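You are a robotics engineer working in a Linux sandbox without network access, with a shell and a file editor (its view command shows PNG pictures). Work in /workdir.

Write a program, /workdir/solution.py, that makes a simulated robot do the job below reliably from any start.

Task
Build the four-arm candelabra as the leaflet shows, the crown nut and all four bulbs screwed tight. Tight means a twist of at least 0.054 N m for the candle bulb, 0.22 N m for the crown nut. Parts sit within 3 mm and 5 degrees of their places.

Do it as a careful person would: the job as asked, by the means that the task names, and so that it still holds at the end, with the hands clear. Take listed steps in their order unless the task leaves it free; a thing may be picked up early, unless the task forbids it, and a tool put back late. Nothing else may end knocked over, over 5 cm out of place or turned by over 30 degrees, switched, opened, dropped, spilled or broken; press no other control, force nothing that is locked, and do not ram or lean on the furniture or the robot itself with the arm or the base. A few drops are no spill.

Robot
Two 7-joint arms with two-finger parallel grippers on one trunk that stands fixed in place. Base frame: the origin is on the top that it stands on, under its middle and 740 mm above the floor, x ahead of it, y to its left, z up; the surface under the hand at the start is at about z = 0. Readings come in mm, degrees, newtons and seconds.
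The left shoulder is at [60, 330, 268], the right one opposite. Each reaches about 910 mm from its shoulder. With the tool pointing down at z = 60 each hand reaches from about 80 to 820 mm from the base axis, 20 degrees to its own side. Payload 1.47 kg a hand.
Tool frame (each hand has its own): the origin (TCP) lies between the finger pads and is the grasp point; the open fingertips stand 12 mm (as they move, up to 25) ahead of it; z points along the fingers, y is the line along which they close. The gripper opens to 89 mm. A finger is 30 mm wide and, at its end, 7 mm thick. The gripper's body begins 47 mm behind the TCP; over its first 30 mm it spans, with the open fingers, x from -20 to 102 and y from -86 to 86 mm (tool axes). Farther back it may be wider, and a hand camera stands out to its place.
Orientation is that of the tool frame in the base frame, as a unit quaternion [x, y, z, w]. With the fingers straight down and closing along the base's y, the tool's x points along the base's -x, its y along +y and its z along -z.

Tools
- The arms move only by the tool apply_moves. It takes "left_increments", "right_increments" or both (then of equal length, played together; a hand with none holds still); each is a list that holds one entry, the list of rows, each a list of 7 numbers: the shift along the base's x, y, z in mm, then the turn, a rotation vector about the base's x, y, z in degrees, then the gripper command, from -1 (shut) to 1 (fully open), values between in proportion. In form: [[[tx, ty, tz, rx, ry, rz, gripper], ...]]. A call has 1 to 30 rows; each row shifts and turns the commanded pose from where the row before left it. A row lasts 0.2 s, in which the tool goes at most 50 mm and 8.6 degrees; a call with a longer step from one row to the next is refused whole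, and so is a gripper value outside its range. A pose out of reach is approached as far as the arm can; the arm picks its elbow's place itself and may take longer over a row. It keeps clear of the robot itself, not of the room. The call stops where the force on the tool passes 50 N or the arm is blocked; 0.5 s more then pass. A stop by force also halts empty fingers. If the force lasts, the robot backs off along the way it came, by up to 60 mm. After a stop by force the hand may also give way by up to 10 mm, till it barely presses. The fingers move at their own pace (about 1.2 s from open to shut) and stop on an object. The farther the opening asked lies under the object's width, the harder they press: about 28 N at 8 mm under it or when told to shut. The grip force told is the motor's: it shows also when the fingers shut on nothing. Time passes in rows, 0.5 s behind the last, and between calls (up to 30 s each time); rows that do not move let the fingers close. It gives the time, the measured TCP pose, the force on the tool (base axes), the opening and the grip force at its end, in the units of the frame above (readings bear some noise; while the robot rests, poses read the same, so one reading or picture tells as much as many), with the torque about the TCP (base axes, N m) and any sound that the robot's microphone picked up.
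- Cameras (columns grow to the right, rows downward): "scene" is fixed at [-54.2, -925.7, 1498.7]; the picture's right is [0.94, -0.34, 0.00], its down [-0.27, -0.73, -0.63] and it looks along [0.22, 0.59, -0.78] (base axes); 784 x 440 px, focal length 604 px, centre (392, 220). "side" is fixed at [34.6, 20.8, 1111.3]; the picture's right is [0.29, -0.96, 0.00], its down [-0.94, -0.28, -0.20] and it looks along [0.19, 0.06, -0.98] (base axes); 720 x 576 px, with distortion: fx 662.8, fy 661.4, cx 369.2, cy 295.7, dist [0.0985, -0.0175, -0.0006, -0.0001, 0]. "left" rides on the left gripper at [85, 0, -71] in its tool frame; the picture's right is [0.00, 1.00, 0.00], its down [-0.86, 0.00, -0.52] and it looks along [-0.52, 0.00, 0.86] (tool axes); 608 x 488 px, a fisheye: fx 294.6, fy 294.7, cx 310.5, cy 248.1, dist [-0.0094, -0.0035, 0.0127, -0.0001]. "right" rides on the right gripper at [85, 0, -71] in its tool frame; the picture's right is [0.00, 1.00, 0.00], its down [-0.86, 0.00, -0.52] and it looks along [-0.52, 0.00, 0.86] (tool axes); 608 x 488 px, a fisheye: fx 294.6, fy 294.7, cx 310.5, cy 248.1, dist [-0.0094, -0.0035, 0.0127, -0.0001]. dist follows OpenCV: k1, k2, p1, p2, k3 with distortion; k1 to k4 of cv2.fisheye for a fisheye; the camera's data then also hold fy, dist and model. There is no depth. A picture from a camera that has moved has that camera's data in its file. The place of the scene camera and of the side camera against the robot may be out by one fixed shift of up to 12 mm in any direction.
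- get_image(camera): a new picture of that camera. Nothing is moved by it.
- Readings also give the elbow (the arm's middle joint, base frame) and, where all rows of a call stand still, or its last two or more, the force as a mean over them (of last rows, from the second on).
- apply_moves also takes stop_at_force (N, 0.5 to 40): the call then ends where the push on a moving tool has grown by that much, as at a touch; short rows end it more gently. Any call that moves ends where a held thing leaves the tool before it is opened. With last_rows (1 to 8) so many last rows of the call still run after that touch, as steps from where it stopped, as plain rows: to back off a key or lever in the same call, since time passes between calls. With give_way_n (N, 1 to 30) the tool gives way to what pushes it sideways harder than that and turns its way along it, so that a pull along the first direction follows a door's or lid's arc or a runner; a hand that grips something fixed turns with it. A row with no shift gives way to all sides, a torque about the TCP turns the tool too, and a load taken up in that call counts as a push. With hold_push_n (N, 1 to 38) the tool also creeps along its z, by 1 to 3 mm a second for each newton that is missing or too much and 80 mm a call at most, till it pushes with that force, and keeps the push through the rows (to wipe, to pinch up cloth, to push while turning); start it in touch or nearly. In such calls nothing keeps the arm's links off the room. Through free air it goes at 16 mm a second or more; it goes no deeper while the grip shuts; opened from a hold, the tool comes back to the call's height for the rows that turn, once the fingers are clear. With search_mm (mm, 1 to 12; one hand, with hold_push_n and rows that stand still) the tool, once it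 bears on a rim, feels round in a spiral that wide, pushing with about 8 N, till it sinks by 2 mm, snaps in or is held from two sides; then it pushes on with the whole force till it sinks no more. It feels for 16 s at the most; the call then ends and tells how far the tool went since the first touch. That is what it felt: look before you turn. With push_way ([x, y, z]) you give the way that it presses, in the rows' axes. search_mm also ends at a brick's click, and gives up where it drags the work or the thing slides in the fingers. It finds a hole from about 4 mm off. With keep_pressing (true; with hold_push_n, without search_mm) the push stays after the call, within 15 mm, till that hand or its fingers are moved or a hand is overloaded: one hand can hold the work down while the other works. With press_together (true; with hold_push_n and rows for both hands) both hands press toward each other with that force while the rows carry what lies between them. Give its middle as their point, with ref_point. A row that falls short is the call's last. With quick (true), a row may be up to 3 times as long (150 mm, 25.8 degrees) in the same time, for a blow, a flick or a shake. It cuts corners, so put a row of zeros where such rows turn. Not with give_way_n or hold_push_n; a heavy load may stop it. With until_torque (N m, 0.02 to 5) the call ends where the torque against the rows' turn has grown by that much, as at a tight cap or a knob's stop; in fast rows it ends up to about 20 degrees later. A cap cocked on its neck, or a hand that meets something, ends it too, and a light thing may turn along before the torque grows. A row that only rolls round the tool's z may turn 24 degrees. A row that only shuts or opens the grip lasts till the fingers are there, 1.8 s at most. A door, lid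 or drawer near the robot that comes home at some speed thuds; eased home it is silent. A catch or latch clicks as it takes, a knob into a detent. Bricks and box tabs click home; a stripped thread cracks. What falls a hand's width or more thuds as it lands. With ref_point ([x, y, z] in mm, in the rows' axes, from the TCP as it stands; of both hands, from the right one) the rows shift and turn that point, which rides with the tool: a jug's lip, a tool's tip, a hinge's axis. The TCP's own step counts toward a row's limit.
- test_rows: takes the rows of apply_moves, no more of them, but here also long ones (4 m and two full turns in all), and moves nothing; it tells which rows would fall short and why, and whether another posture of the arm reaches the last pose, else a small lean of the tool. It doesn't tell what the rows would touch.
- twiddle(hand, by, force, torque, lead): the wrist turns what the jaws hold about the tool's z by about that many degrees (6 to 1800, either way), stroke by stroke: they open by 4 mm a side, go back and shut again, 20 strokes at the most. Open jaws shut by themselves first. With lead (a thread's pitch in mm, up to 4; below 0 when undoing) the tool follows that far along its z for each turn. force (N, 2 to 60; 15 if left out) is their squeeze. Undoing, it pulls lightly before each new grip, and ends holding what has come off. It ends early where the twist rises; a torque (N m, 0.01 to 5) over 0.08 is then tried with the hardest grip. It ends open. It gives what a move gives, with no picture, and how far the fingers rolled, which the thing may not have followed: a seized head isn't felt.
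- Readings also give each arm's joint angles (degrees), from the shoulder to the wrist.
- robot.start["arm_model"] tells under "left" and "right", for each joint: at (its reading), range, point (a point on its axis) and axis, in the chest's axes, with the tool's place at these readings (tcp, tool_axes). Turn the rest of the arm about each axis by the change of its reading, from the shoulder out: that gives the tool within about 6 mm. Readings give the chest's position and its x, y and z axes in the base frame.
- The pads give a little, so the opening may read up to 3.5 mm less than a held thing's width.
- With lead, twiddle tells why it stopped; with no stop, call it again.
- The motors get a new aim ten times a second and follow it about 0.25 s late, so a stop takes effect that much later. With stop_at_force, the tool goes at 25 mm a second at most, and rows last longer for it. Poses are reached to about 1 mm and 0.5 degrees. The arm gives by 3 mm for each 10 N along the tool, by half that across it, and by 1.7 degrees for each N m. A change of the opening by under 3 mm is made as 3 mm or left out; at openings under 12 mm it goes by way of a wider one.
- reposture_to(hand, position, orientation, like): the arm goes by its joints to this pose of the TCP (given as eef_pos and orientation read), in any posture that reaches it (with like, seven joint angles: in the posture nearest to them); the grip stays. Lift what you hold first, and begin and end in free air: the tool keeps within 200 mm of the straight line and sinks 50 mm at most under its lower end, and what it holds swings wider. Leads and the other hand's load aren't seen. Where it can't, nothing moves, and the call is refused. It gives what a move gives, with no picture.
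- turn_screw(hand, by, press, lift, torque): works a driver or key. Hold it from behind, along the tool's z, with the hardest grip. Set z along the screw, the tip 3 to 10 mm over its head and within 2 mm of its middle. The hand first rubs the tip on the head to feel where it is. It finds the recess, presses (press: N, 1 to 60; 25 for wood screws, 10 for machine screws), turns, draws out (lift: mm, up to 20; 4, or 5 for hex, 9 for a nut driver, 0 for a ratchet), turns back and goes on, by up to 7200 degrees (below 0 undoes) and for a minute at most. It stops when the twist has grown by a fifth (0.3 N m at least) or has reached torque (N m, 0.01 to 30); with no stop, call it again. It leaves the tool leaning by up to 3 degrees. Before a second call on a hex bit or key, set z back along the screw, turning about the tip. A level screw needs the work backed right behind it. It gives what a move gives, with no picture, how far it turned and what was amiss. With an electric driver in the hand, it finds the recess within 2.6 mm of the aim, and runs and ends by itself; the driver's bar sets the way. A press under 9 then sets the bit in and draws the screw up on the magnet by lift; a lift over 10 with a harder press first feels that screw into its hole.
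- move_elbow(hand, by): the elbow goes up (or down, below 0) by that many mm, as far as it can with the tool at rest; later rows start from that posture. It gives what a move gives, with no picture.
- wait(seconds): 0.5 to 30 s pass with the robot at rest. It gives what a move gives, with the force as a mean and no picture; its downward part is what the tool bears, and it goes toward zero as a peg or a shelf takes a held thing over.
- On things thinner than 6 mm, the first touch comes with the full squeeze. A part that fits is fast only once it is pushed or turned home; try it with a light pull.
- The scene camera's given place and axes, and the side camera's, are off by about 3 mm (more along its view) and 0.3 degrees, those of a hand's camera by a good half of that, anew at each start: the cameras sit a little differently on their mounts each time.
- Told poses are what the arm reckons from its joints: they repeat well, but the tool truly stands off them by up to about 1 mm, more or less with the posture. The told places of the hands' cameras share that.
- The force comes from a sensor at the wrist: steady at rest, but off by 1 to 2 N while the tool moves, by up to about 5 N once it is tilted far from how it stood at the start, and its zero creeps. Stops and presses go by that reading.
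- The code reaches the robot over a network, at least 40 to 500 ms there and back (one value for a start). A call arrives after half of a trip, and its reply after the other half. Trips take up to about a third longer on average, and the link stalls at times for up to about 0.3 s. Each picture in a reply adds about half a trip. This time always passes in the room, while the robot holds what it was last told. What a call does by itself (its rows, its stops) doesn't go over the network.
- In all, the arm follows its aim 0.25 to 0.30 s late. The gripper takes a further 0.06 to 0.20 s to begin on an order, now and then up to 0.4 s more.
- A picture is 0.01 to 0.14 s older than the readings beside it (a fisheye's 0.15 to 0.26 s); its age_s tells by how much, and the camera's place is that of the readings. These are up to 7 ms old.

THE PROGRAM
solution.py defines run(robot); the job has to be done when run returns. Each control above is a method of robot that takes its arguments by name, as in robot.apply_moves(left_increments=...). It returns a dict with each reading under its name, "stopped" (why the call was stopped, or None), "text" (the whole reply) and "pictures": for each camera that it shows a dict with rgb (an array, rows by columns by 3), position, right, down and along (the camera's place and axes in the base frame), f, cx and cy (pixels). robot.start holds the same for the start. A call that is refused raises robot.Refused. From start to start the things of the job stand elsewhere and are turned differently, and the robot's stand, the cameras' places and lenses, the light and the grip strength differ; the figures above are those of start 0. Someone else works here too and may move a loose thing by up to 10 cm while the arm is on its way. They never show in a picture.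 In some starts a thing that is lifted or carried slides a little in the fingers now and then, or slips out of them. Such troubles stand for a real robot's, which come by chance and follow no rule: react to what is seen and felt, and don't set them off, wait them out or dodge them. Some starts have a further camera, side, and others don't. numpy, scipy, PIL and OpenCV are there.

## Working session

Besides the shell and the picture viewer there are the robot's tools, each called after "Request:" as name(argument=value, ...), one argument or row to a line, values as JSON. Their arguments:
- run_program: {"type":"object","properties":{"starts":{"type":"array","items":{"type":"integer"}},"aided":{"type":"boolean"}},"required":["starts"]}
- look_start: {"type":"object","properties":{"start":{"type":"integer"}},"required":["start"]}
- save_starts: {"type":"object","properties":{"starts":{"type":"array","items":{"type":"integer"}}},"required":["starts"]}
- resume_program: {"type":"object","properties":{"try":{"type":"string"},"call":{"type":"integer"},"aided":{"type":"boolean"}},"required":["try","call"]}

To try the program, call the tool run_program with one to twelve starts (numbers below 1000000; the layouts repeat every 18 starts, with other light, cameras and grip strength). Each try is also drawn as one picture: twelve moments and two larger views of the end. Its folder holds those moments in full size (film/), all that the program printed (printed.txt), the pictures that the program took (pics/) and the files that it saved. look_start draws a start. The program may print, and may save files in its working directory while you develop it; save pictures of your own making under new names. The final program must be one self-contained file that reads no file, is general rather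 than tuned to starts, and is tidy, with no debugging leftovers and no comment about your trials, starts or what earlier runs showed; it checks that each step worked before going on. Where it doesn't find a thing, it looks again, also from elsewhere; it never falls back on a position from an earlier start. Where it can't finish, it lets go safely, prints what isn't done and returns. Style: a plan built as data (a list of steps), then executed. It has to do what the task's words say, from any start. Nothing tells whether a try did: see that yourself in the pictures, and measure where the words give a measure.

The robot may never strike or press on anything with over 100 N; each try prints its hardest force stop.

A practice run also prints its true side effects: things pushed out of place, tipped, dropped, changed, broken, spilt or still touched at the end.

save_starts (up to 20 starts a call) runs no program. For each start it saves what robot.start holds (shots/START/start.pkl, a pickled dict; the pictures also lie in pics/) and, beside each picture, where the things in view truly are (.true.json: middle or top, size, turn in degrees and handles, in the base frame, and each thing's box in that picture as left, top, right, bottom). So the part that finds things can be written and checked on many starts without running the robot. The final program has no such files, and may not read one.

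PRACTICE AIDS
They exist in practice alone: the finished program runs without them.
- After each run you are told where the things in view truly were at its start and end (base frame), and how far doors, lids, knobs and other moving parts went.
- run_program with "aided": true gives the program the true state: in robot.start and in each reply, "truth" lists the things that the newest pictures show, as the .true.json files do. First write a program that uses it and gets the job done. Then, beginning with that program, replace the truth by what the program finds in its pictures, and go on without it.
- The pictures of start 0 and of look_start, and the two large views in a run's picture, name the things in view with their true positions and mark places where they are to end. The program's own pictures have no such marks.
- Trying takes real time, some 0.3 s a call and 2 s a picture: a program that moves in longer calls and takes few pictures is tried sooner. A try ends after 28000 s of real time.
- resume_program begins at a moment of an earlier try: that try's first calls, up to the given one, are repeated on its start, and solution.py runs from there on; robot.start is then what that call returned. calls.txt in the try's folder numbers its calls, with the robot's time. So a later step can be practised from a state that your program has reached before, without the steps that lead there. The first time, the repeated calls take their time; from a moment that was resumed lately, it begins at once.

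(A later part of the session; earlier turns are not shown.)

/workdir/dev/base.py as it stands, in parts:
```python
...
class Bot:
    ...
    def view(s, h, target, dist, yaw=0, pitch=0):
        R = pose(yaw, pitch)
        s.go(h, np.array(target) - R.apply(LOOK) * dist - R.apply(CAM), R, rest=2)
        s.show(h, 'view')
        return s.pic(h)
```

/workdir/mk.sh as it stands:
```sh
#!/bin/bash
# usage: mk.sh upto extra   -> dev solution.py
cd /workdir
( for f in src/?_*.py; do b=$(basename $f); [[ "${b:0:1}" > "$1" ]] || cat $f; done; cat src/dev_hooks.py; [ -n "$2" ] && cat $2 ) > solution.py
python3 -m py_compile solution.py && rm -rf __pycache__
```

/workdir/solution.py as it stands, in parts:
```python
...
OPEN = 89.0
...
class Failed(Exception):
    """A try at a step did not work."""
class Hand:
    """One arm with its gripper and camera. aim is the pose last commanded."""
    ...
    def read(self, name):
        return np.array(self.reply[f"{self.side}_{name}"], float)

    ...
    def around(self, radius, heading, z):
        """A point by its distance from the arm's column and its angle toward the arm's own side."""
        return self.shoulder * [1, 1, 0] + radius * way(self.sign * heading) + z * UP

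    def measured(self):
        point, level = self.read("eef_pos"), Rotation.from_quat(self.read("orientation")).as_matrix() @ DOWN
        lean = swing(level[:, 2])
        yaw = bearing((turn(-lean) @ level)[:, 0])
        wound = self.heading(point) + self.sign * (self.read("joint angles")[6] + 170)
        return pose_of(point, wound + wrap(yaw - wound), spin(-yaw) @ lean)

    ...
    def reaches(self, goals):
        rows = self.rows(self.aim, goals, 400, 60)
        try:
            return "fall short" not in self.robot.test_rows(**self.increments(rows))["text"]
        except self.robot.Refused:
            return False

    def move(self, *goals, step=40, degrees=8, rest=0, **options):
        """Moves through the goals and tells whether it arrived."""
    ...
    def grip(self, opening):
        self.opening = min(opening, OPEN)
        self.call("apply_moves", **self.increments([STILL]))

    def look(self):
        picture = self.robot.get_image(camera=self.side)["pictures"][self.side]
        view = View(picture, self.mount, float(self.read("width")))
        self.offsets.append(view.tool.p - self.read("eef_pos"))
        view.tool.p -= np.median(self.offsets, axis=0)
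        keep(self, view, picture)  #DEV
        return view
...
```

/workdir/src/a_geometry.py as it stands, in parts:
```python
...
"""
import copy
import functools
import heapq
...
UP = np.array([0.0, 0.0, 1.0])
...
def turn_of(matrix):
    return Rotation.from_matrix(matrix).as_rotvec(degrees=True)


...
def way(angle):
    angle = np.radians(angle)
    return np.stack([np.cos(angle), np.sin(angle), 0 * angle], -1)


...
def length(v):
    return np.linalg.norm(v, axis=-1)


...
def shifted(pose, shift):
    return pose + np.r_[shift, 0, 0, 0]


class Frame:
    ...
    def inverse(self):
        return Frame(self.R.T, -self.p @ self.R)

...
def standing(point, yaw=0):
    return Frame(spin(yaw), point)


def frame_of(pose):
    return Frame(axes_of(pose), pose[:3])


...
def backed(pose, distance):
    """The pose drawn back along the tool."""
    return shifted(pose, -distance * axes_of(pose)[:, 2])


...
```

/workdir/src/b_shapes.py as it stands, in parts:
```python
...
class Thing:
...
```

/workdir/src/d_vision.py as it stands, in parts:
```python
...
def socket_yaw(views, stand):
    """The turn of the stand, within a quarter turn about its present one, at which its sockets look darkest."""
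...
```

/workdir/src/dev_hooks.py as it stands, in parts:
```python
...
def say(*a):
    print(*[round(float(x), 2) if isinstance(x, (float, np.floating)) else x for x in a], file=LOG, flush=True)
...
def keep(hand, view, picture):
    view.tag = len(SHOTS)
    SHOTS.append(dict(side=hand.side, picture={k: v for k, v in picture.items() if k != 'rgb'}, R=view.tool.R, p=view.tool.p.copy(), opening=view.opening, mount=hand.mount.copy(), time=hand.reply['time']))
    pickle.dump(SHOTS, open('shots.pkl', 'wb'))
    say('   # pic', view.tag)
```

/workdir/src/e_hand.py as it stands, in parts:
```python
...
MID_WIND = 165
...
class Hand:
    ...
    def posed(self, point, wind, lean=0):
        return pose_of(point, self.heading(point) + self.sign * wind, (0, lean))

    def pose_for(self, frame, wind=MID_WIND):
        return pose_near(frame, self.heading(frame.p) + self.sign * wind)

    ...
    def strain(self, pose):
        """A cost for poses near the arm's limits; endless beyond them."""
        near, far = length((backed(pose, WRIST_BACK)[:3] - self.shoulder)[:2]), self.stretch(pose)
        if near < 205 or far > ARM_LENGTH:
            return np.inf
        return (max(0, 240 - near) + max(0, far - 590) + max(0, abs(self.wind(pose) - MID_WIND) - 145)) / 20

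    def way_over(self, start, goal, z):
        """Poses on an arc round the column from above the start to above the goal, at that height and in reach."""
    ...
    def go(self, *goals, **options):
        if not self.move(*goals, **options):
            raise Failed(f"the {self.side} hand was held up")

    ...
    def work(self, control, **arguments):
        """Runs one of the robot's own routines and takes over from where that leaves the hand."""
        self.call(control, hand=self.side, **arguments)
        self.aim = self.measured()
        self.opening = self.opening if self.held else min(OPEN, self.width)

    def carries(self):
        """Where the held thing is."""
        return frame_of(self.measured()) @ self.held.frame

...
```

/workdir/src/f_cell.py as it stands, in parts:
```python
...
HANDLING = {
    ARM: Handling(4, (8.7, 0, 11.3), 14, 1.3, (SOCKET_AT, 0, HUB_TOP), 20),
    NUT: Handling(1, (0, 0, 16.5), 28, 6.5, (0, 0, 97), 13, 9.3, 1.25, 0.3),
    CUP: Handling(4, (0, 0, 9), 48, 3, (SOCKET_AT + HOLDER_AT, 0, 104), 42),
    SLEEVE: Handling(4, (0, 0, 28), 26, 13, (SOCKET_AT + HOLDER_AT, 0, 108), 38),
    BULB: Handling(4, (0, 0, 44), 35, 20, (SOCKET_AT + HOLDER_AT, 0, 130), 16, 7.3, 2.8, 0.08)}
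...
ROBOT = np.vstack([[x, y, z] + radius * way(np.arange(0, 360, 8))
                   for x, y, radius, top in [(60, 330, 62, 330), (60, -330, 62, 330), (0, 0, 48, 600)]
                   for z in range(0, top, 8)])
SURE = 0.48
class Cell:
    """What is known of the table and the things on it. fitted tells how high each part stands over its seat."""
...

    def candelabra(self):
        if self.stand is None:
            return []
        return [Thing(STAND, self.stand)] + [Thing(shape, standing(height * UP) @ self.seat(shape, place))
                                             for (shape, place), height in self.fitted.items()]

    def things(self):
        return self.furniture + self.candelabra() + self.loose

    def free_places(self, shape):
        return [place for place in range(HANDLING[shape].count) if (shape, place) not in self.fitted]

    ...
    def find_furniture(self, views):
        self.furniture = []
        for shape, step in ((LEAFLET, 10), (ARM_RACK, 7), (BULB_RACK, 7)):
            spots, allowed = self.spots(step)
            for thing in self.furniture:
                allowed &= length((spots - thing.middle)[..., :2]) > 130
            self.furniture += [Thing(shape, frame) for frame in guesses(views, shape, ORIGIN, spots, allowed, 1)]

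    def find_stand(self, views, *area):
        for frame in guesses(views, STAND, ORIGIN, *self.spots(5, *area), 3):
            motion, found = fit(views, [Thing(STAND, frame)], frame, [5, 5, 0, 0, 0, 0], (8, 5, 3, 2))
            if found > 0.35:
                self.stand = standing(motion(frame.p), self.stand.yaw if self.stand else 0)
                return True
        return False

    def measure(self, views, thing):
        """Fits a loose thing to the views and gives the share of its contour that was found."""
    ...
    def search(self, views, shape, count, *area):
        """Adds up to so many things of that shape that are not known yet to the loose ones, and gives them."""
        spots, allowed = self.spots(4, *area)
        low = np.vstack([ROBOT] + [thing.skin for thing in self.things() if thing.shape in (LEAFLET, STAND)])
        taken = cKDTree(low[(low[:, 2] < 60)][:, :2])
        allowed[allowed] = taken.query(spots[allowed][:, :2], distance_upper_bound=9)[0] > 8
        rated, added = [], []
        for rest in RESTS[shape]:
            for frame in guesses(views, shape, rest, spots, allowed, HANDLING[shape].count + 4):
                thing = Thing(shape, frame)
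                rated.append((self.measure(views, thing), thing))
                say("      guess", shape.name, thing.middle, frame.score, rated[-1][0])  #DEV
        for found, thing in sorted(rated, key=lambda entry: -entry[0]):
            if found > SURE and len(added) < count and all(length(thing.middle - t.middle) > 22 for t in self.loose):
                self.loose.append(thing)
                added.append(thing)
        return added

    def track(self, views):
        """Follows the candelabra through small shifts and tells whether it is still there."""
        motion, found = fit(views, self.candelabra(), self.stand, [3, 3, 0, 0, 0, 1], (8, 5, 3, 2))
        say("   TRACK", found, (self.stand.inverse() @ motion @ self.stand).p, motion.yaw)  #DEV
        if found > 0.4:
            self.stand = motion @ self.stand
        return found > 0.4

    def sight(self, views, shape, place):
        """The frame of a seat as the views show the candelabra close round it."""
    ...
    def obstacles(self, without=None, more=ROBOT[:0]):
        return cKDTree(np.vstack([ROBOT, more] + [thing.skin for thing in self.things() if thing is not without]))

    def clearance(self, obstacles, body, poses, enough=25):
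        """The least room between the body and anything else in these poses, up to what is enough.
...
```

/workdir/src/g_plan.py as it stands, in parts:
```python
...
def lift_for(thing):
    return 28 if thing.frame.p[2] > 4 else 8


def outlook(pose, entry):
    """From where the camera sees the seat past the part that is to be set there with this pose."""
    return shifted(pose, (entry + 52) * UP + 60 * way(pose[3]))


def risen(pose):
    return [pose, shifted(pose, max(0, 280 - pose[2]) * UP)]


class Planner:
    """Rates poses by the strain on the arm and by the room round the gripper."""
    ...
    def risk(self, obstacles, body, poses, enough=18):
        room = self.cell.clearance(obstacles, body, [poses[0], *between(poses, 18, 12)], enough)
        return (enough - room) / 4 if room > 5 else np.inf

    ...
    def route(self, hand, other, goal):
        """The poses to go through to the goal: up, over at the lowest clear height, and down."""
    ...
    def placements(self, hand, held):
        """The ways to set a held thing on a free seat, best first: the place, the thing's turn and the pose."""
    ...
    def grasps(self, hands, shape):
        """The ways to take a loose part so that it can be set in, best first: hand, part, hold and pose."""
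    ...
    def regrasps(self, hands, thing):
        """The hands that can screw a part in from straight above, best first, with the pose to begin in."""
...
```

```bash
cd /workdir && python3 - <<'E'
def sub(f,a,b):
    s=open(f).read(); assert s.count(a)==1,(f,a,s.count(a)); open(f,'w').write(s.replace(a,b))
sub('src/f_cell.py','''        return cKDTree(np.vstack([ROBOT, more] + [thing.skin for thing in self.things() if thing is not without]))
''','''        points = np.vstack([ROBOT, more] + [thing.skin for thing in self.things() if thing is not without])
        return cKDTree(points, balanced_tree=False, compact_nodes=False)
''')
E
cat > src/h_job.py <<'E'


# ---------------------------------------------------------------- the job

LOOKOUTS = [(300, 60), (330, 15), (500, 5), (470, -30), (290, -20), (290, -55)]
STAND_VIEWS = [(40, 80, 150), (130, 20, 170), (220, 80, 190), (310, 50, 150), (175, 60, 230)]
POKES = [np.zeros(3), *(1.2 * way(np.arange(0, 360, 90))), *(2.2 * way(np.arange(45, 405, 60)))]


class Job:
    def __init__(self, robot):
        self.cell = Cell(robot.start)
        self.planner = Planner(self.cell)
        self.hands = Hand(robot, "left"), Hand(robot, "right")
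        self.winds = itertools.cycle((90, 200, 20, 290))
        self.tight, self.screwing = set(), None

    def other(self, hand):
        return self.hands[hand is self.hands[0]]

    # moving about

    def park(self, hand):
        if hand.parked:
            return
        wind, obstacles = np.clip(hand.wind(hand.aim), 30, 300), self.cell.obstacles()
        poses = [hand.posed(hand.around(280, heading, HIGH), wind) for heading in range(40, -50, -15)]
        pose = min(poses, key=lambda pose: self.planner.risk(obstacles, hand.body, [pose], 30))
        hand.go(*self.planner.route(hand, self.other(hand), pose))
        hand.parked = True

    def travel(self, hand, goal):
        self.park(self.other(hand))
        hand.refuge = None
        hand.go(*self.planner.route(hand, self.other(hand), goal), rest=2)

    def can_go(self, hand, first, *then):
        self.park(self.other(hand))
        return hand.reaches([*hand.way_over(hand.aim, first, 280), first, *then])

    def withdraw(self, hand):
        """Leaves the things by the way that the hand came in; what has stuck fast is left where it is."""
        if hand.refuge is not None:
            if hand.held and not hand.move(shifted(hand.aim, 25 * UP), step=3, stop_at_force=8):
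                hand.held = None
            if not hand.held:
                hand.grip(max(hand.opening, hand.width + SPARE))
            hand.go(np.r_[hand.refuge, hand.aim[3:]], step=15)
        hand.refuge = self.screwing = None

    # looking

    def looks(self, hand, poses):
        views, obstacles = [], self.cell.obstacles()
        for pose in poses:
            if hand.strain(pose) < np.inf and self.cell.clearance(obstacles, hand.body, risen(pose)) > 15:
                with contextlib.suppress(Failed):
                    self.travel(hand, pose)
                    views.append(hand.look())
        return views

    def look_round(self):
        wind, views = next(self.winds), []
        for hand in sorted(self.hands, key=lambda hand: hand.parked):
            views += self.looks(hand, [hand.posed(hand.around(*spot, HIGH), wind, 20) for spot in LOOKOUTS])
        return views

    def calibrate(self, hand):
        """Corrects the hand's camera and measures the bare stand with it."""
        hand.grip(OPEN)
        poses = [hand.posed(self.cell.stand.p + z * UP, wind) for wind, _, z in STAND_VIEWS]
        views = self.looks(hand, [shifted(pose, view[1] * way(pose[3])) for pose, view in zip(poses, STAND_VIEWS)])
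        if len(views) < 2:
            return False
        stand = standing(self.cell.stand.p * [1, 1, 0], socket_yaw(views, self.cell.stand))
        stand, found = calibrate(views, hand.mount, stand)
        say("CALIBRATED", hand.side, len(views), found, hand.mount, stand.p, stand.yaw)  #DEV
        if found < 0.55:
            hand.mount[:] = 0
            return False
        self.cell.stand = stand
        return True

    def survey(self):
        """Finds the furniture, the stand and the loose parts, from further places while any is missing."""
        views = []
        for _ in range(3):
            views += self.look_round()
            self.cell.find_furniture(views)
            if not self.cell.find_stand(views):
                continue
            for hand in sorted(self.hands, key=lambda hand: hand.parked):
                if not hand.mount.any() and not self.cell.fitted:
                    self.calibrate(hand)
            self.cell.loose = []
            for shape in HANDLING:
                if count := self.missing(shape):
                    self.cell.search(views, shape, count)
            say("SURVEY", [(t.shape.name, t.middle, round(t.frame.yaw)) for t in self.cell.things()])  #DEV
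            if not any(map(self.missing, HANDLING)) and all(hand.mount.any() for hand in self.hands):
                return
        if self.cell.stand is None:
            raise Failed("the stand was not found")

    def missing(self, shape):
        return self.cell.missing(shape) - sum(bool(hand.held) and hand.held.shape is shape for hand in self.hands)

    # taking and setting in

    def close_on(self, hand, thing, pose):
        """Goes in along the tool to the pose and grips the thing there."""
        hand.refuge = hand.aim[:3]
        hand.go(backed(pose, 25), step=15)
        hand.go(pose, step=4, rest=2, stop_at_force=6)
        hand.grip(0)
        if abs(hand.width + 0.5 - HANDLING[thing.shape].width) > 3.5:
            raise Failed(f"the fingers did not close on the {thing.shape.name}")

    def take(self, shape):
        for cost, (hand, thing, hold, pose) in itertools.islice(self.planner.grasps(self.hands, shape), 12):
            say("TAKE", shape.name, hand.side, thing.middle, pose, cost)  #DEV
            places = itertools.islice(self.planner.placements(hand, Thing(shape, hold.inverse())), 4)
            if self.can_go(hand, backed(pose, HOVER), pose) and any(self.can_go(hand, p[2]) for _, p in places):
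                break
        else:
            raise Failed(f"no {shape.name} is in reach")
        hold, views = thing.frame.inverse() @ frame_of(pose), []
        hand.grip(HANDLING[shape].width + SPARE)
        for distance in (HOVER, NEAR):
            if views:
                hand.go(backed(pose, distance), rest=2)
            else:
                self.travel(hand, backed(pose, distance))
            views.append(hand.look())
            found = self.cell.measure(views[-1:], thing)
            say("   MEASURE", found, thing.frame.p, turn_of(thing.frame.R))  #DEV
            if found < SURE:
                raise Failed(f"the {shape.name} is no longer where it was")
            pose = hand.pose_for(thing.frame @ hold, hand.wind(pose))
        self.planner.misses.append((hand, pose))
        self.close_on(hand, thing, pose)
        self.cell.loose.remove(thing)
        hand.held = Thing(shape, frame_of(hand.measured()).inverse() @ thing.frame)
        hand.held.frame.p[1] -= hand.held.frame(HANDLING[shape].grip * UP)[1]
        hand.home = thing
        lifted = shifted(hand.aim, lift_for(thing) * UP)
        hand.go(lifted, step=6)
        hand.go(backed(lifted, HOVER), step=25, rest=2)
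        hand.refuge = None
        hand.look()
        self.planner.misses.pop()
        return hand

    def lower(self, hand, seat, pose_at):
        """Feels the held part into its seat, or down to its thread."""
        handling = HANDLING[hand.held.shape]
        enough = handling.entry - 2.4 if handling.pitch else 2.2
        for poke in POKES[:None if hand.held.shape is NUT else 3]:
            hand.go(shifted(pose_at(handling.entry + 4), poke), step=5, rest=1)
            hand.move(shifted(pose_at(handling.thread - 3), poke), step=1.2, stop_at_force=2.5)
            say("   TOUCH", hand.carries().p - seat.p)  #DEV
            if (hand.carries().p - seat.p)[2] > enough and hand.held.shape is not NUT:
                hand.move(hand.aim, rest=2, hold_push_n=8 if hand.held.shape is ARM else 4, search_mm=2,
                          push_way=[0, 0, -1])
                say("   SEARCHED", hand.carries().p - seat.p)  #DEV
            if (hand.carries().p - seat.p)[2] < enough:
                return
        raise Failed(f"the {hand.held.shape.name} did not go in")

    def set_in(self, hand):
        shape, entry, cell = hand.held.shape, HANDLING[hand.held.shape].entry, self.cell
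        for cost, (place, own_turn, pose) in itertools.islice(self.planner.placements(hand, hand.held), 12):
            say("SET", shape.name, place, pose, cost)  #DEV
            if self.can_go(hand, outlook(pose, entry), pose):
                break
        else:
            raise Failed(f"no place for the {shape.name} is in reach")

        def pose_at(height):
            return hand.pose_for(standing(height * UP) @ seat @ own_turn @ hand.held.frame.inverse(), hand.wind(pose))

        self.travel(hand, outlook(pose, entry))
        views = [hand.look()]
        if not cell.track(views):
            raise Failed("the candelabra is no longer where it was")
        seat = cell.sight(views, shape, place)
        hand.go(pose_at(entry + 22), step=20, rest=2)
        hand.refuge = hand.aim[:3]
        seat = cell.sight(views + [hand.look()], shape, place)
        self.planner.misses.append((hand, pose))
        self.lower(hand, seat, pose_at)
        self.planner.misses.pop()
        if HANDLING[shape].pitch and length(hand.aim[4:]) < 3:
            self.start_thread(hand, Thing(shape, seat))
            self.screwing = hand, place
        cell.fitted[shape, place] = (hand.carries().p - seat.p)[2] if HANDLING[shape].pitch else 0
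        hand.held = None
        if not self.screwing:
            self.let_go(hand, shape, place)

    def let_go(self, hand, shape, place):
        """Opens, draws back and makes sure that the part has stayed on its seat."""
        hand.grip(HANDLING[shape].width + SPARE)
        hand.go(backed(hand.aim, 20), step=7)
        hand.go(backed(hand.aim, NEAR - 20), step=20, rest=2)
        hand.refuge = self.screwing = None
        thing = self.cell.part(shape, place)
        motion, found = fit([hand.look()], [thing], thing.frame, [2, 2, 2, 0, 0, 0])
        say("   STAYED", shape.name, found, motion(thing.frame.p) - thing.frame.p)  #DEV
        if found < 0.3:
            del self.cell.fitted[shape, place]
            raise Failed(f"the {shape.name} did not stay on its seat")

    def put_back(self, hand):
        """Returns the held part to where it was taken from."""
        pose = hand.pose_for(hand.home.frame @ hand.held.frame.inverse())
        self.travel(hand, backed(shifted(pose, lift_for(hand.home) * UP), HOVER))
        hand.refuge = hand.aim[:3]
        hand.go(shifted(pose, lift_for(hand.home) * UP), step=15)
        hand.move(shifted(pose, -2 * UP), step=1.5, stop_at_force=3)
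        hand.held = None
        self.withdraw(hand)

    # screwing

    def stroke(self, hand):
        """Turns clockwise as far as the last joint goes, pressing lightly."""
        stroke = hand.sign * (hand.wind(hand.aim) - MID_WIND) + 150
        hand.move(hand.aim - [0, 0, 0, stroke, 0, 0], degrees=15, hold_push_n=3.5, give_way_n=1.5, until_torque=0.12)

    def start_thread(self, hand, seated):
        self.stroke(hand)
        say("   STROKE", hand.carries().p - seated.frame.p)  #DEV
        if (hand.carries().p - seated.frame.p)[2] > HANDLING[seated.shape].thread + 1.3:
            raise Failed(f"the {seated.shape.name} did not take its thread")

    def regrasp(self, shape, place):
        for _, (hand, pose) in self.planner.regrasps(self.hands, self.cell.part(shape, place)):
            if self.can_go(hand, backed(pose, NEAR), pose):
                break
        else:
            raise Failed(f"the {shape.name} is out of reach for screwing")
        hand.grip(HANDLING[shape].width + SPARE)
        self.travel(hand, backed(pose, NEAR))
        views = [hand.look()]
        if not self.cell.track(views):
            raise Failed("the candelabra is no longer where it was")
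        pose[:2] = self.cell.sight(views, shape, place).p[:2]
        hand.go(backed(pose, NEAR))
        self.close_on(hand, self.cell.part(shape, place), pose)
        self.stroke(hand)
        return hand

    def twist_at_stop(self, hand, limit):
        """Grips afresh, turns slowly on against the stop and gives the twist that the wrist bears."""
        hand.go(hand.aim + [0, 0, 0, np.clip(hand.sign * (MID_WIND - hand.wind(hand.aim)), 0, 45), 0, 0], degrees=15)
        idle = hand.read("moment")[2]
        hand.grip(0)
        hand.move(hand.aim - [0, 0, 0, 30, 0, 0], degrees=1, until_torque=limit)
        return hand.read("moment")[2] - idle

    def screw(self, hand, shape, place):
        handling, start = HANDLING[shape], hand.aim[2] - self.cell.fitted[shape, place]
        for _ in range(7):
            hand.work("twiddle", by=1080, lead=handling.pitch, torque=handling.twist)
            self.cell.fitted[shape, place] = hand.aim[2] - start
            say("   TWIDDLED", hand.aim[2] - start)  #DEV
            if hand.reply["stopped"]:
                twist = self.twist_at_stop(hand, handling.twist)
                say("   TWIST", twist)  #DEV
                if twist > 0.85 * handling.twist:
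                    break
        else:
            raise Failed(f"the {shape.name} did not get tight")
        self.cell.fitted[shape, place] = 0
        self.let_go(hand, shape, place)
        self.tight.add((shape, place))

    # steps

    def insert(self, shape, count):
        """Sets parts of a kind in till that many are on the candelabra."""
        while HANDLING[shape].count - len(self.cell.free_places(shape)) < count:
            self.set_in(next((hand for hand in self.hands if hand.held), None) or self.take(shape))

    def tighten(self, shape):
        """Screws down whatever part of that kind is set in and not yet tight."""
        if self.screwing:
            self.screw(self.screwing[0], shape, self.screwing[1])
        for key in [key for key in self.cell.fitted if key[0] is shape and key not in self.tight]:
            self.screw(self.regrasp(*key), *key)

    def recover(self, give_up_part):
        for hand in self.hands:
            self.withdraw(hand)
            if hand.held and give_up_part:
                self.put_back(hand)

    def stand_clear(self):
        for hand in self.hands:
            self.park(hand)


Step = namedtuple("Step", "title action arguments")
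PLAN = [
    Step("find the stand and the parts", Job.survey, ()),
    *[Step(f"set in arm {n}", Job.insert, (ARM, n)) for n in range(1, 5)],
    Step("set on the crown nut", Job.insert, (NUT, 1)),
    Step("screw the crown nut tight", Job.tighten, (NUT,)),
    *[Step(f"set on drip cup {n}", Job.insert, (CUP, n)) for n in range(1, 5)],
    *[Step(f"set on sleeve {n}", Job.insert, (SLEEVE, n)) for n in range(1, 5)],
    *[step for n in range(1, 5) for step in (Step(f"set in bulb {n}", Job.insert, (BULB, n)),
                                             Step(f"screw bulb {n} tight", Job.tighten, (BULB,)))],
    Step("take the hands clear", Job.stand_clear, ()),
]
TRIES = 5


def carry_out(job, step):
    """Tries a step several times, looking the table over again after each failure."""
    for attempt in range(TRIES):
        try:
            if attempt:
                job.recover(give_up_part=attempt % 2 == 0)
                job.survey()
            say("STEP", step.title, attempt)  #DEV
            step.action(job, *step.arguments)
            return True
        except Failed as trouble:
            print(f"{step.title}: {trouble}")
            say("FAILED", step.title, trouble)  #DEV
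    return False


def run(robot):
    job = Job(robot)
    for number, step in enumerate(PLAN):
        if not carry_out(job, step):
            with contextlib.suppress(Failed):
                job.recover(give_up_part=True)
                job.stand_clear()
            print("Not done:", "; ".join(step.title for step in PLAN[number:-1]))
            return
    print("The candelabra is built.")
E
python3 - <<'E'
def sub(f,a,b):
    s=open(f).read(); assert s.count(a)==1,(f,a,s.count(a)); open(f,'w').write(s.replace(a,b))
sub('/workdir/src/a_geometry.py','import copy\n','import contextlib\nimport copy\n')
sub('/workdir/src/f_cell.py','''        if self.stand is None:
            return []
        return [Thing(STAND, self.stand)] + [Thing(shape, standing(height * UP) @ self.seat(shape, place))
                                             for (shape, place), height in self.fitted.items()]
''','''        return [Thing(STAND, self.stand)] + [self.part(*key) for key in self.fitted] if self.stand else []
''')
sub('/workdir/src/f_cell.py','''    def candelabra(self):''','''    def part(self, shape, place):
        return Thing(shape, standing(self.fitted[shape, place] * UP) @ self.seat(shape, place))

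    def candelabra(self):''')
E
sed -i 's/say("      guess"/0 and say("      guess"/' src/f_cell.py; grep -n "opening" src/dev_hooks.py src/c_view.py; sed -i 's/opening=view.opening/opening=hand.width, held=hand.held and (hand.held.shape.name, hand.held.frame.R.copy(), hand.held.frame.p.copy())/' src/dev_hooks.py; ./mk.sh z && wc solution.py
```

```text
src/dev_hooks.py:14:    SHOTS.append(dict(side=hand.side, picture={k: v for k, v in picture.items() if k != 'rgb'}, R=view.tool.R, p=view.tool.p.copy(), opening=view.opening, mount=hand.mount.copy(), time=hand.reply['time']))
src/c_view.py:29:    """A picture with its camera. A hand's camera comes with its mount's correction and the gripper's opening."""
src/c_view.py:31:    def __init__(self, picture, mount=np.zeros(6), opening=None):
src/c_view.py:39:        if opening is not None:
src/c_view.py:42:            for spans in jaw_boxes(opening):
 1352  7450 63165 solution.py
```

Request:
run_program(
  starts=[0],
)

```text
start 0: the program ran to its end; ended at 1882 s after 624 calls; force stops 0; side effects: none; picture: runs/018_start0/film.png
truly, at the start (base frame, mm): candelabra stand middle [327.0, 80.0, 55.0], turned -72.0 degrees; candelabra arm middle [408.0, 494.0, 54.0], turned 169.0 degrees; enamel drip cup middle [209.0, 514.0, 7.0], turned -101.0 degrees; candle sleeve middle [470.0, 32.0, 19.0], turned -80.0 degrees; candelabra arm middle [396.0, 435.0, 54.0], turned 169.0 degrees; enamel drip cup middle [153.0, 408.0, 7.0], turned -115.0 degrees; candle sleeve middle [340.0, -88.0, 19.0], turned -114.0 degrees; candelabra arm middle [385.0, 377.0, 54.0], turned 169.0 degrees; enamel drip cup middle [140.0, 229.0, 7.0], turned -115.0 degrees; candle sleeve middle [331.0, -194.0, 19.0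], turned -91.0 degrees; candelabra arm middle [373.0, 318.0, 54.0], turned 169.0 degrees; enamel drip cup middle [315.0, 218.0, 7.0], turned -85.0 degrees; candle sleeve middle [239.0, -206.0, 19.0], turned -80.0 degrees; candle bulb middle [448.0, -119.0, 51.0], turned 79.0 degrees; candle bulb middle [437.0, -178.0, 51.0], turned 79.0 degrees; candle bulb middle [426.0, -237.0, 51.0], turned 79.0 degrees
truly, at the end (base frame, mm): candelabra stand middle [322.0, 82.0, 55.0], turned -74.0 degrees; candelabra arm middle [361.0, 472.0, 16.0], turned 156.0 degrees; enamel drip cup middle [209.0, 514.0, 7.0], turned -101.0 degrees; candle sleeve middle [470.0, 32.0, 19.0], turned -80.0 degrees; candelabra arm middle [389.0, 101.0, 103.0], turned 16.0 degrees; enamel drip cup middle [153.0, 408.0, 7.0], turned -115.0 degrees; candle sleeve middle [340.0, -88.0, 19.0], turned -114.0 degrees; candelabra arm middle [341.0, 16.0, 103.0], turned -74.0 degrees; enamel drip cup middle [140.0, 229.0, 7.0], turned -115.0 degrees; candle sleeve middle [331.0, -194.0, 19.0], turned -91.0 degrees; candelabra arm middle [346.0, 279.0, 17.0], turned 143.0 degrees; enamel drip cup middle [315.0, 218.0, 7.0], turned -85.0 degrees; candle sleeve middle [239.0, -206.0, 19.0], turned -80.0 degrees; candle bulb middle [448.0, -119.0, 51.0], turned 79.0 degrees; candle bulb middle [437.0, -178.0, 51.0], turned 79.0 degrees; candle bulb middle [426.0, -237.0, 51.0], turned 79.0 degrees
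set in arm 1: the left hand was held up
set in arm 1: the left hand was held up
set in arm 2: the arm did not go in
set in arm 2: the arm did not go in
set in arm 2: the left hand was held up
set in arm 2: no place for the arm is in reach
set in arm 2: no arm is in reach
Not done: set in arm 2; set in arm 3; set in arm 4; set on the crown nut; screw the crown nut tight; set on drip cup 1; set on drip cup 2; set on drip cup 3; set on drip cup 4; set on sleeve 1; set on sleeve 2; set on sleeve 3; set on sleeve 4; set in bulb 1; screw bulb 1 tight; set in bulb 2; screw bulb 2 tight; set in bulb 3; screw bulb 3 tight; set in bulb 4; screw bulb 4 tight
```

```bash
cd /workdir && git add -A src dev mk.sh >/dev/null 2>&1; git commit -qm "job modules" ; grep -v "^   \. \|# pic" runs/018_start0/log.txt | cut -c1-260 | head -120
```

```text
STEP find the stand and the parts 0
CALIBRATED right 5 0.76 [-2.3  2.3  2.9  0.1 -0.1  0. ] [328.4  80.4  -0.7] 17.58
CALIBRATED left 5 0.75 [ 0.   0.3  1.2 -0.2 -0.  -0.1] [327.5  79.7  -1. ] 17.87
SURVEY [('leaflet', array([590. , 160. , 134.7]), 0), ('arm rack', array([396., 402.,  23.]), -15), ('bulb rack', array([ 431., -207.,   14.]), 171), ('stand', array([327.5,  79.7,  54. ]), 18), ('arm', array([407.6, 494.9,  55.4]), 169), ('arm', array([373. ,
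STEP set in arm 1 0
TAKE arm left [373.  317.8  55.9] [411.  310.6  61.8 169.2   0.1   1.4] 4.9
   MEASURE 0.68 [420.  308.5  36. ] [ -3.4   1.2 169. ]
   MEASURE 0.66 [419.5 308.6  36. ] [ -3.5   1.1 168.9]
   GAUGE 24 arm 0.56 [ 1.1 -0.1 -2.4] [ 0.   1.1 -0. ]
SET arm 1 [318.  108.8 106.4 107.9  -0.2  -1.5] 3.12
   GAUGE 25 arm 0.63 [ 1.1 -0.1 -0.9] [-0.   0.2 -0. ]
   gauge 0.61 [ 0.  -0.1  0. ]
   TRACK 0.73 [0.4 0.1 0. ] 0.03
   SIGHT 0.63 [-0.2 -0.1  0. ]
   GAUGE 26 arm 0.64 [ 0.9  0.  -0.8] [-0.1  0.3  0. ]
   gauge 0.63 [0. 0. 0.]
   SIGHT 0.71 [-0.2 -0.2  0. ]
   TOUCH [ 0.7 -0.4 22.2]
   SEARCHED [ 0.2 -0.9  3.3]
   TOUCH [ 0.3 -0.8  3.4]
   SEARCHED [ 0.4 -0.9  3.4]
FAILED set in arm 1 the left hand was held up
   GAUGE 27 arm 0.57 [0.5 0.3 1. ] [0.  1.1 0. ]
   gauge 0.46 [-0.2  0.3  0. ]
   GAUGE 28 arm 0.54 [ 1.2 -0.  -0.8] [ 0.   2.4 -0. ]
   gauge 0.41 [-0.2 -0.1  0. ]
   GAUGE 29 arm 0.5 [ 1.3 -0.1 -0.9] [ 0.   2.5 -0. ]
   gauge 0.39 [-0.2 -0.   0. ]
   GAUGE 30 arm 0.62 [0.1 0.1 0.3] [-0.1  2.1 -0. ]
   gauge 0.47 [0.  0.1 0. ]
   GAUGE 31 arm 0.55 [ 1.2  0.  -0.7] [-0.   2.4  0. ]
   gauge 0.4 [-0.   0.1  0. ]
   GAUGE 32 arm 0.7 [0.7 0.1 0.7] [-0.1  1.4 -0. ]
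   gauge 0.48 [-0.1  0.1  0. ]
SURVEY [('leaflet', array([590. , 150. , 134.7]), 0), ('arm rack', array([396., 402.,  23.]), 165), ('bulb rack', array([ 431., -207.,   14.]), 171), ('stand', array([328.1,  80.9,  55. ]), 18), ('arm', array([396.3, 435.6,  55.2]), 169), ('arm', array([407.9,
STEP set in arm 1 1
SET arm 2 [299.5  71.8 107.4 197.9  -0.3  -2.6] 3.32
   GAUGE 39 arm 0.56 [ 0.9 -0.2  1. ] [0.  1.4 0. ]
   gauge 0.41 [ 0.1 -0.2  0. ]
   TRACK 0.73 [-0.7 -0.7  0. ] 0.01
   SIGHT 0.67 [-0.2 -0.   0. ]
   GAUGE 40 arm 0.64 [ 0.8  0.  -0.3] [-0.   2.4  0. ]
   gauge 0.43 [-0.  0.  0.]
   SIGHT 0.73 [-0.2 -0.1  0. ]
   TOUCH [ 0.  -0.5 19.7]
   SEARCHED [ 0.1 -0.3  2.5]
   TOUCH [-0.8  0.1 21.4]
   SEARCHED [-0.2 -0.3  2.2]
FAILED set in arm 1 the left hand was held up
SURVEY [('leaflet', array([580. , 150. , 134.7]), 0), ('arm rack', array([396., 402.,  23.]), 168), ('bulb rack', array([ 431., -207.,   14.]), 171), ('stand', array([322.7,  82.6,  55. ]), 18), ('arm', array([384.5, 377.6,  55.3]), 169), ('arm', array([395.9,
SURVEY [('leaflet', array([590. , 160. , 134.7]), 0), ('arm rack', array([396., 402.,  23.]), 168), ('bulb rack', array([ 431., -207.,   14.]), 168), ('stand', array([323. ,  82.7,  55. ]), 18), ('arm', array([384.5, 377.3,  55.2]), 169), ('arm', array([395.9,
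SURVEY [('leaflet', array([590. , 160. , 134.7]), 0), ('arm rack', array([396., 402.,  23.]), 168), ('bulb rack', array([ 431., -207.,   14.]), 168), ('stand', array([322.8,  82.6,  55. ]), 18), ('arm', array([384.5, 377. ,  55.4]), 169), ('arm', array([395.9,
STEP set in arm 1 2
TAKE arm left [395.9 435.9  55.6] [433.9 428.7  61.7 169.1   0.2   1.7] 5.41
   MEASURE 0.62 [443.1 425.9  36. ] [ -3.7   1.4 168.9]
   MEASURE 0.62 [443.  426.7  36. ] [ -4.1   0.2 169.1]
   GAUGE 77 arm 0.53 [ 1.8 -0.1 -1.3] [-0.1 -0.5 -0. ]
SET arm 0 [352.7  92.2 108.9  17.7   0.1   0.8] 2.52
   GAUGE 78 arm 0.46 [ 0.3 -0.1 -0.5] [-0.   0.2 -0. ]
   gauge 0.46 [-0.1 -0.1 -0. ]
   TRACK 0.73 [-1.  -0.3  0. ] -1.6
   SIGHT 0.63 [ 0.  -0.1  0. ]
   GAUGE 79 arm 0.44 [-0.7 -0.1 -0.7] [-0.   0.9 -0. ]
   gauge 0.47 [-0.2 -0.1  0. ]
   SIGHT 0.66 [ 0.1 -0.   0. ]
   TOUCH [-0.3 -0.5  1. ]
   STAYED arm 0.64 [ 1.5 -0.5 -1.3]
STEP set in arm 2 0
TAKE arm left [384.5 377.   55.4] [422.5 369.7  61.7 169.    0.2   1.9] 6.87
   MEASURE 0.58 [431.4 367.   36. ] [ -3.9   0.6 168.6]
   MEASURE 0.58 [431.  367.6  36. ] [ -3.7   0.3 168.9]
   GAUGE 83 arm 0.58 [ 2.3 -0.1 -3. ] [-0.   1.1 -0. ]
SET arm 3 [330.9  51.7 107.  286.4  -0.   -1.1] 4.4
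   GAUGE 84 arm 0.57 [-0.   0.1  1. ] [-0.  -0.9  0. ]
   gauge 0.56 [-0.   0.1  0. ]
   TRACK 0.71 [0.3 0.2 0. ] -0.46
   SIGHT 0.62 [-0.1 -0.1  0. ]
   GAUGE 85 arm 0.55 [ 0.1 -0.1  0.7] [-0.  -0.7  0. ]
   gauge 0.58 [-0.1 -0.1  0. ]
   SIGHT 0.59 [-0.3 -0.   0. ]
   TOUCH [ 0.5 -0.1 23.8]
   SEARCHED [-0.5  1.4  2.9]
   TOUCH [ 1.7 -0.4 23.7]
   SEARCHED [-0.2  1.7  2.6]
   TOUCH [ 0.1  1.3 21. ]
   SEARCHED [-0.7  1.3  2.5]
FAILED set in arm 2 the arm did not go in
SURVEY [('leaflet', array([590. , 150. , 134.7]), 0), ('arm rack', array([396., 402.,  23.]), 165), ('bulb rack', array([ 431., -207.,   14.]), -9), ('stand', array([322.5,  83.1,  55. ]), 16), ('arm', array([388.4, 101.9, 105. ]), 16), ('arm', array([407.5, 4
SURVEY [('leaflet', array([590. , 150. , 134.7]), 0), ('arm rack', array([396., 402.,  23.]), 165), ('bulb rack', array([ 431., -207.,   14.]), 171), ('stand', array([322.5,  82.8,  55. ]), 16), ('arm', array([388.4, 101.5, 105. ]), 16), ('arm', array([407.6, 
SURVEY [('leaflet', array([590. , 150. , 134.7]), 0), ('arm rack', array([396., 402.,  23.]), 168), ('bulb rack', array([ 431., -207.,   14.]), 171), ('stand', array([322.7,  82.7,  55. ]), 16), ('arm', array([388.6, 101.4, 105. ]), 16), ('arm', array([407.6, 
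STEP set in arm 2 1
TAKE arm left [407.6 495.1  55.2] [445.5 487.9  61.7 169.2  -0.3   2.1] 8.52
   MEASURE 0.64 [454.9 485.4  36. ] [ -3.9   0.3 168.9]
   MEASURE 0.58 [454.7 485.4  36. ] [ -4.    0.8 169.2]
   GAUGE 122 arm 0.54 [ 1.3 -0.1 -2.5] [-0.   0.7  0. ]
SET arm 1 [314.3 112.2 107.3 105.9   0.3  -0.9] 6.01
   GAUGE 123 arm 0.61 [ 0.3 -0.1  0.7] [-0.1 -0.7  0. ]
   gauge 0.65 [ 0.1 -0.1 -0. ]
   TRACK 0.67 [-0.3 -0.6  0. ] 0.07
   SIGHT 0.64 [0.4 0.  0. ]
   GAUGE 124 arm 0.61 [ 0.5 -0.1 -0.7] [-0.   0.3 -0. ]
   gauge 0.64 [-0.1 -0.1 -0. ]
   SIGHT 0.53 [-0.1 -0.   0. ]
   TOUCH [-0.4 -0.9 21. ]
   SEARCHED [-0.1 -0.6  2.3]
   TOUCH [ 0.9 -0.4 21.7]
   SEARCHED [ 0.1 -0.8  2.2]
   TOUCH [ 0.1  1.4 23.2]
   SEARCHED [ 0.2 -0.3  2.3]
FAILED set in arm 2 the arm did not go in
SURVEY [('leaflet', array([590. , 160. , 134.7]), 0), ('arm rack', array([396., 402.,  23.]), 165), ('bulb rack', array([ 431., -207.,   14.]), 171), ('stand', array([322.3,  82.4,  55. ]), 16), ('arm', array([388.2, 101.3, 105. ]), 16), ('arm', array([404.9, 
SURVEY [('leaflet', array([590. , 160. , 134.7]), 0), ('arm rack', array([396., 402.,  23.]), 168), ('bulb rack', array([ 431., -207.,   14.]), -9), ('stand', array([322.4,  82.5,  55. ]), 16), ('arm', array([388.3, 101.4, 105. ]), 16), ('arm', array([405.3, 4
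SURVEY [('leaflet', array([590. , 160. , 134.7]), 0), ('arm rack', array([396., 402.,  23.]), 168), ('bulb rack', array([ 431., -207.,   14.]), 171), ('stand', array([322.4,  82.6,  55. ]), 16), ('arm', array([388.2, 101.4, 105. ]), 16), ('arm', array([405.3, 
STEP set in arm 2 2
TAKE arm left [405.3 496.4  57.9] [443.5 489.3  62.1 169.4  -0.7  -1. ] 8.45
   MEASURE 0.63 [449.8 486.7  36. ] [ -0.3   0.  169.1]
   MEASURE 0.66 [447.6 486.9  36. ] [ -0.9   0.7 169.1]
   GAUGE 161 arm 0.54 [ 0.2 -0.3 -2. ] [ 0.   0.6 -0. ]
   gauge 0.49 [-0.4 -0.1 -0. ]
SET arm 2 [294.3  74.5 109.7 196.2   0.7   0.3] 5.4bash: git: command not found
```

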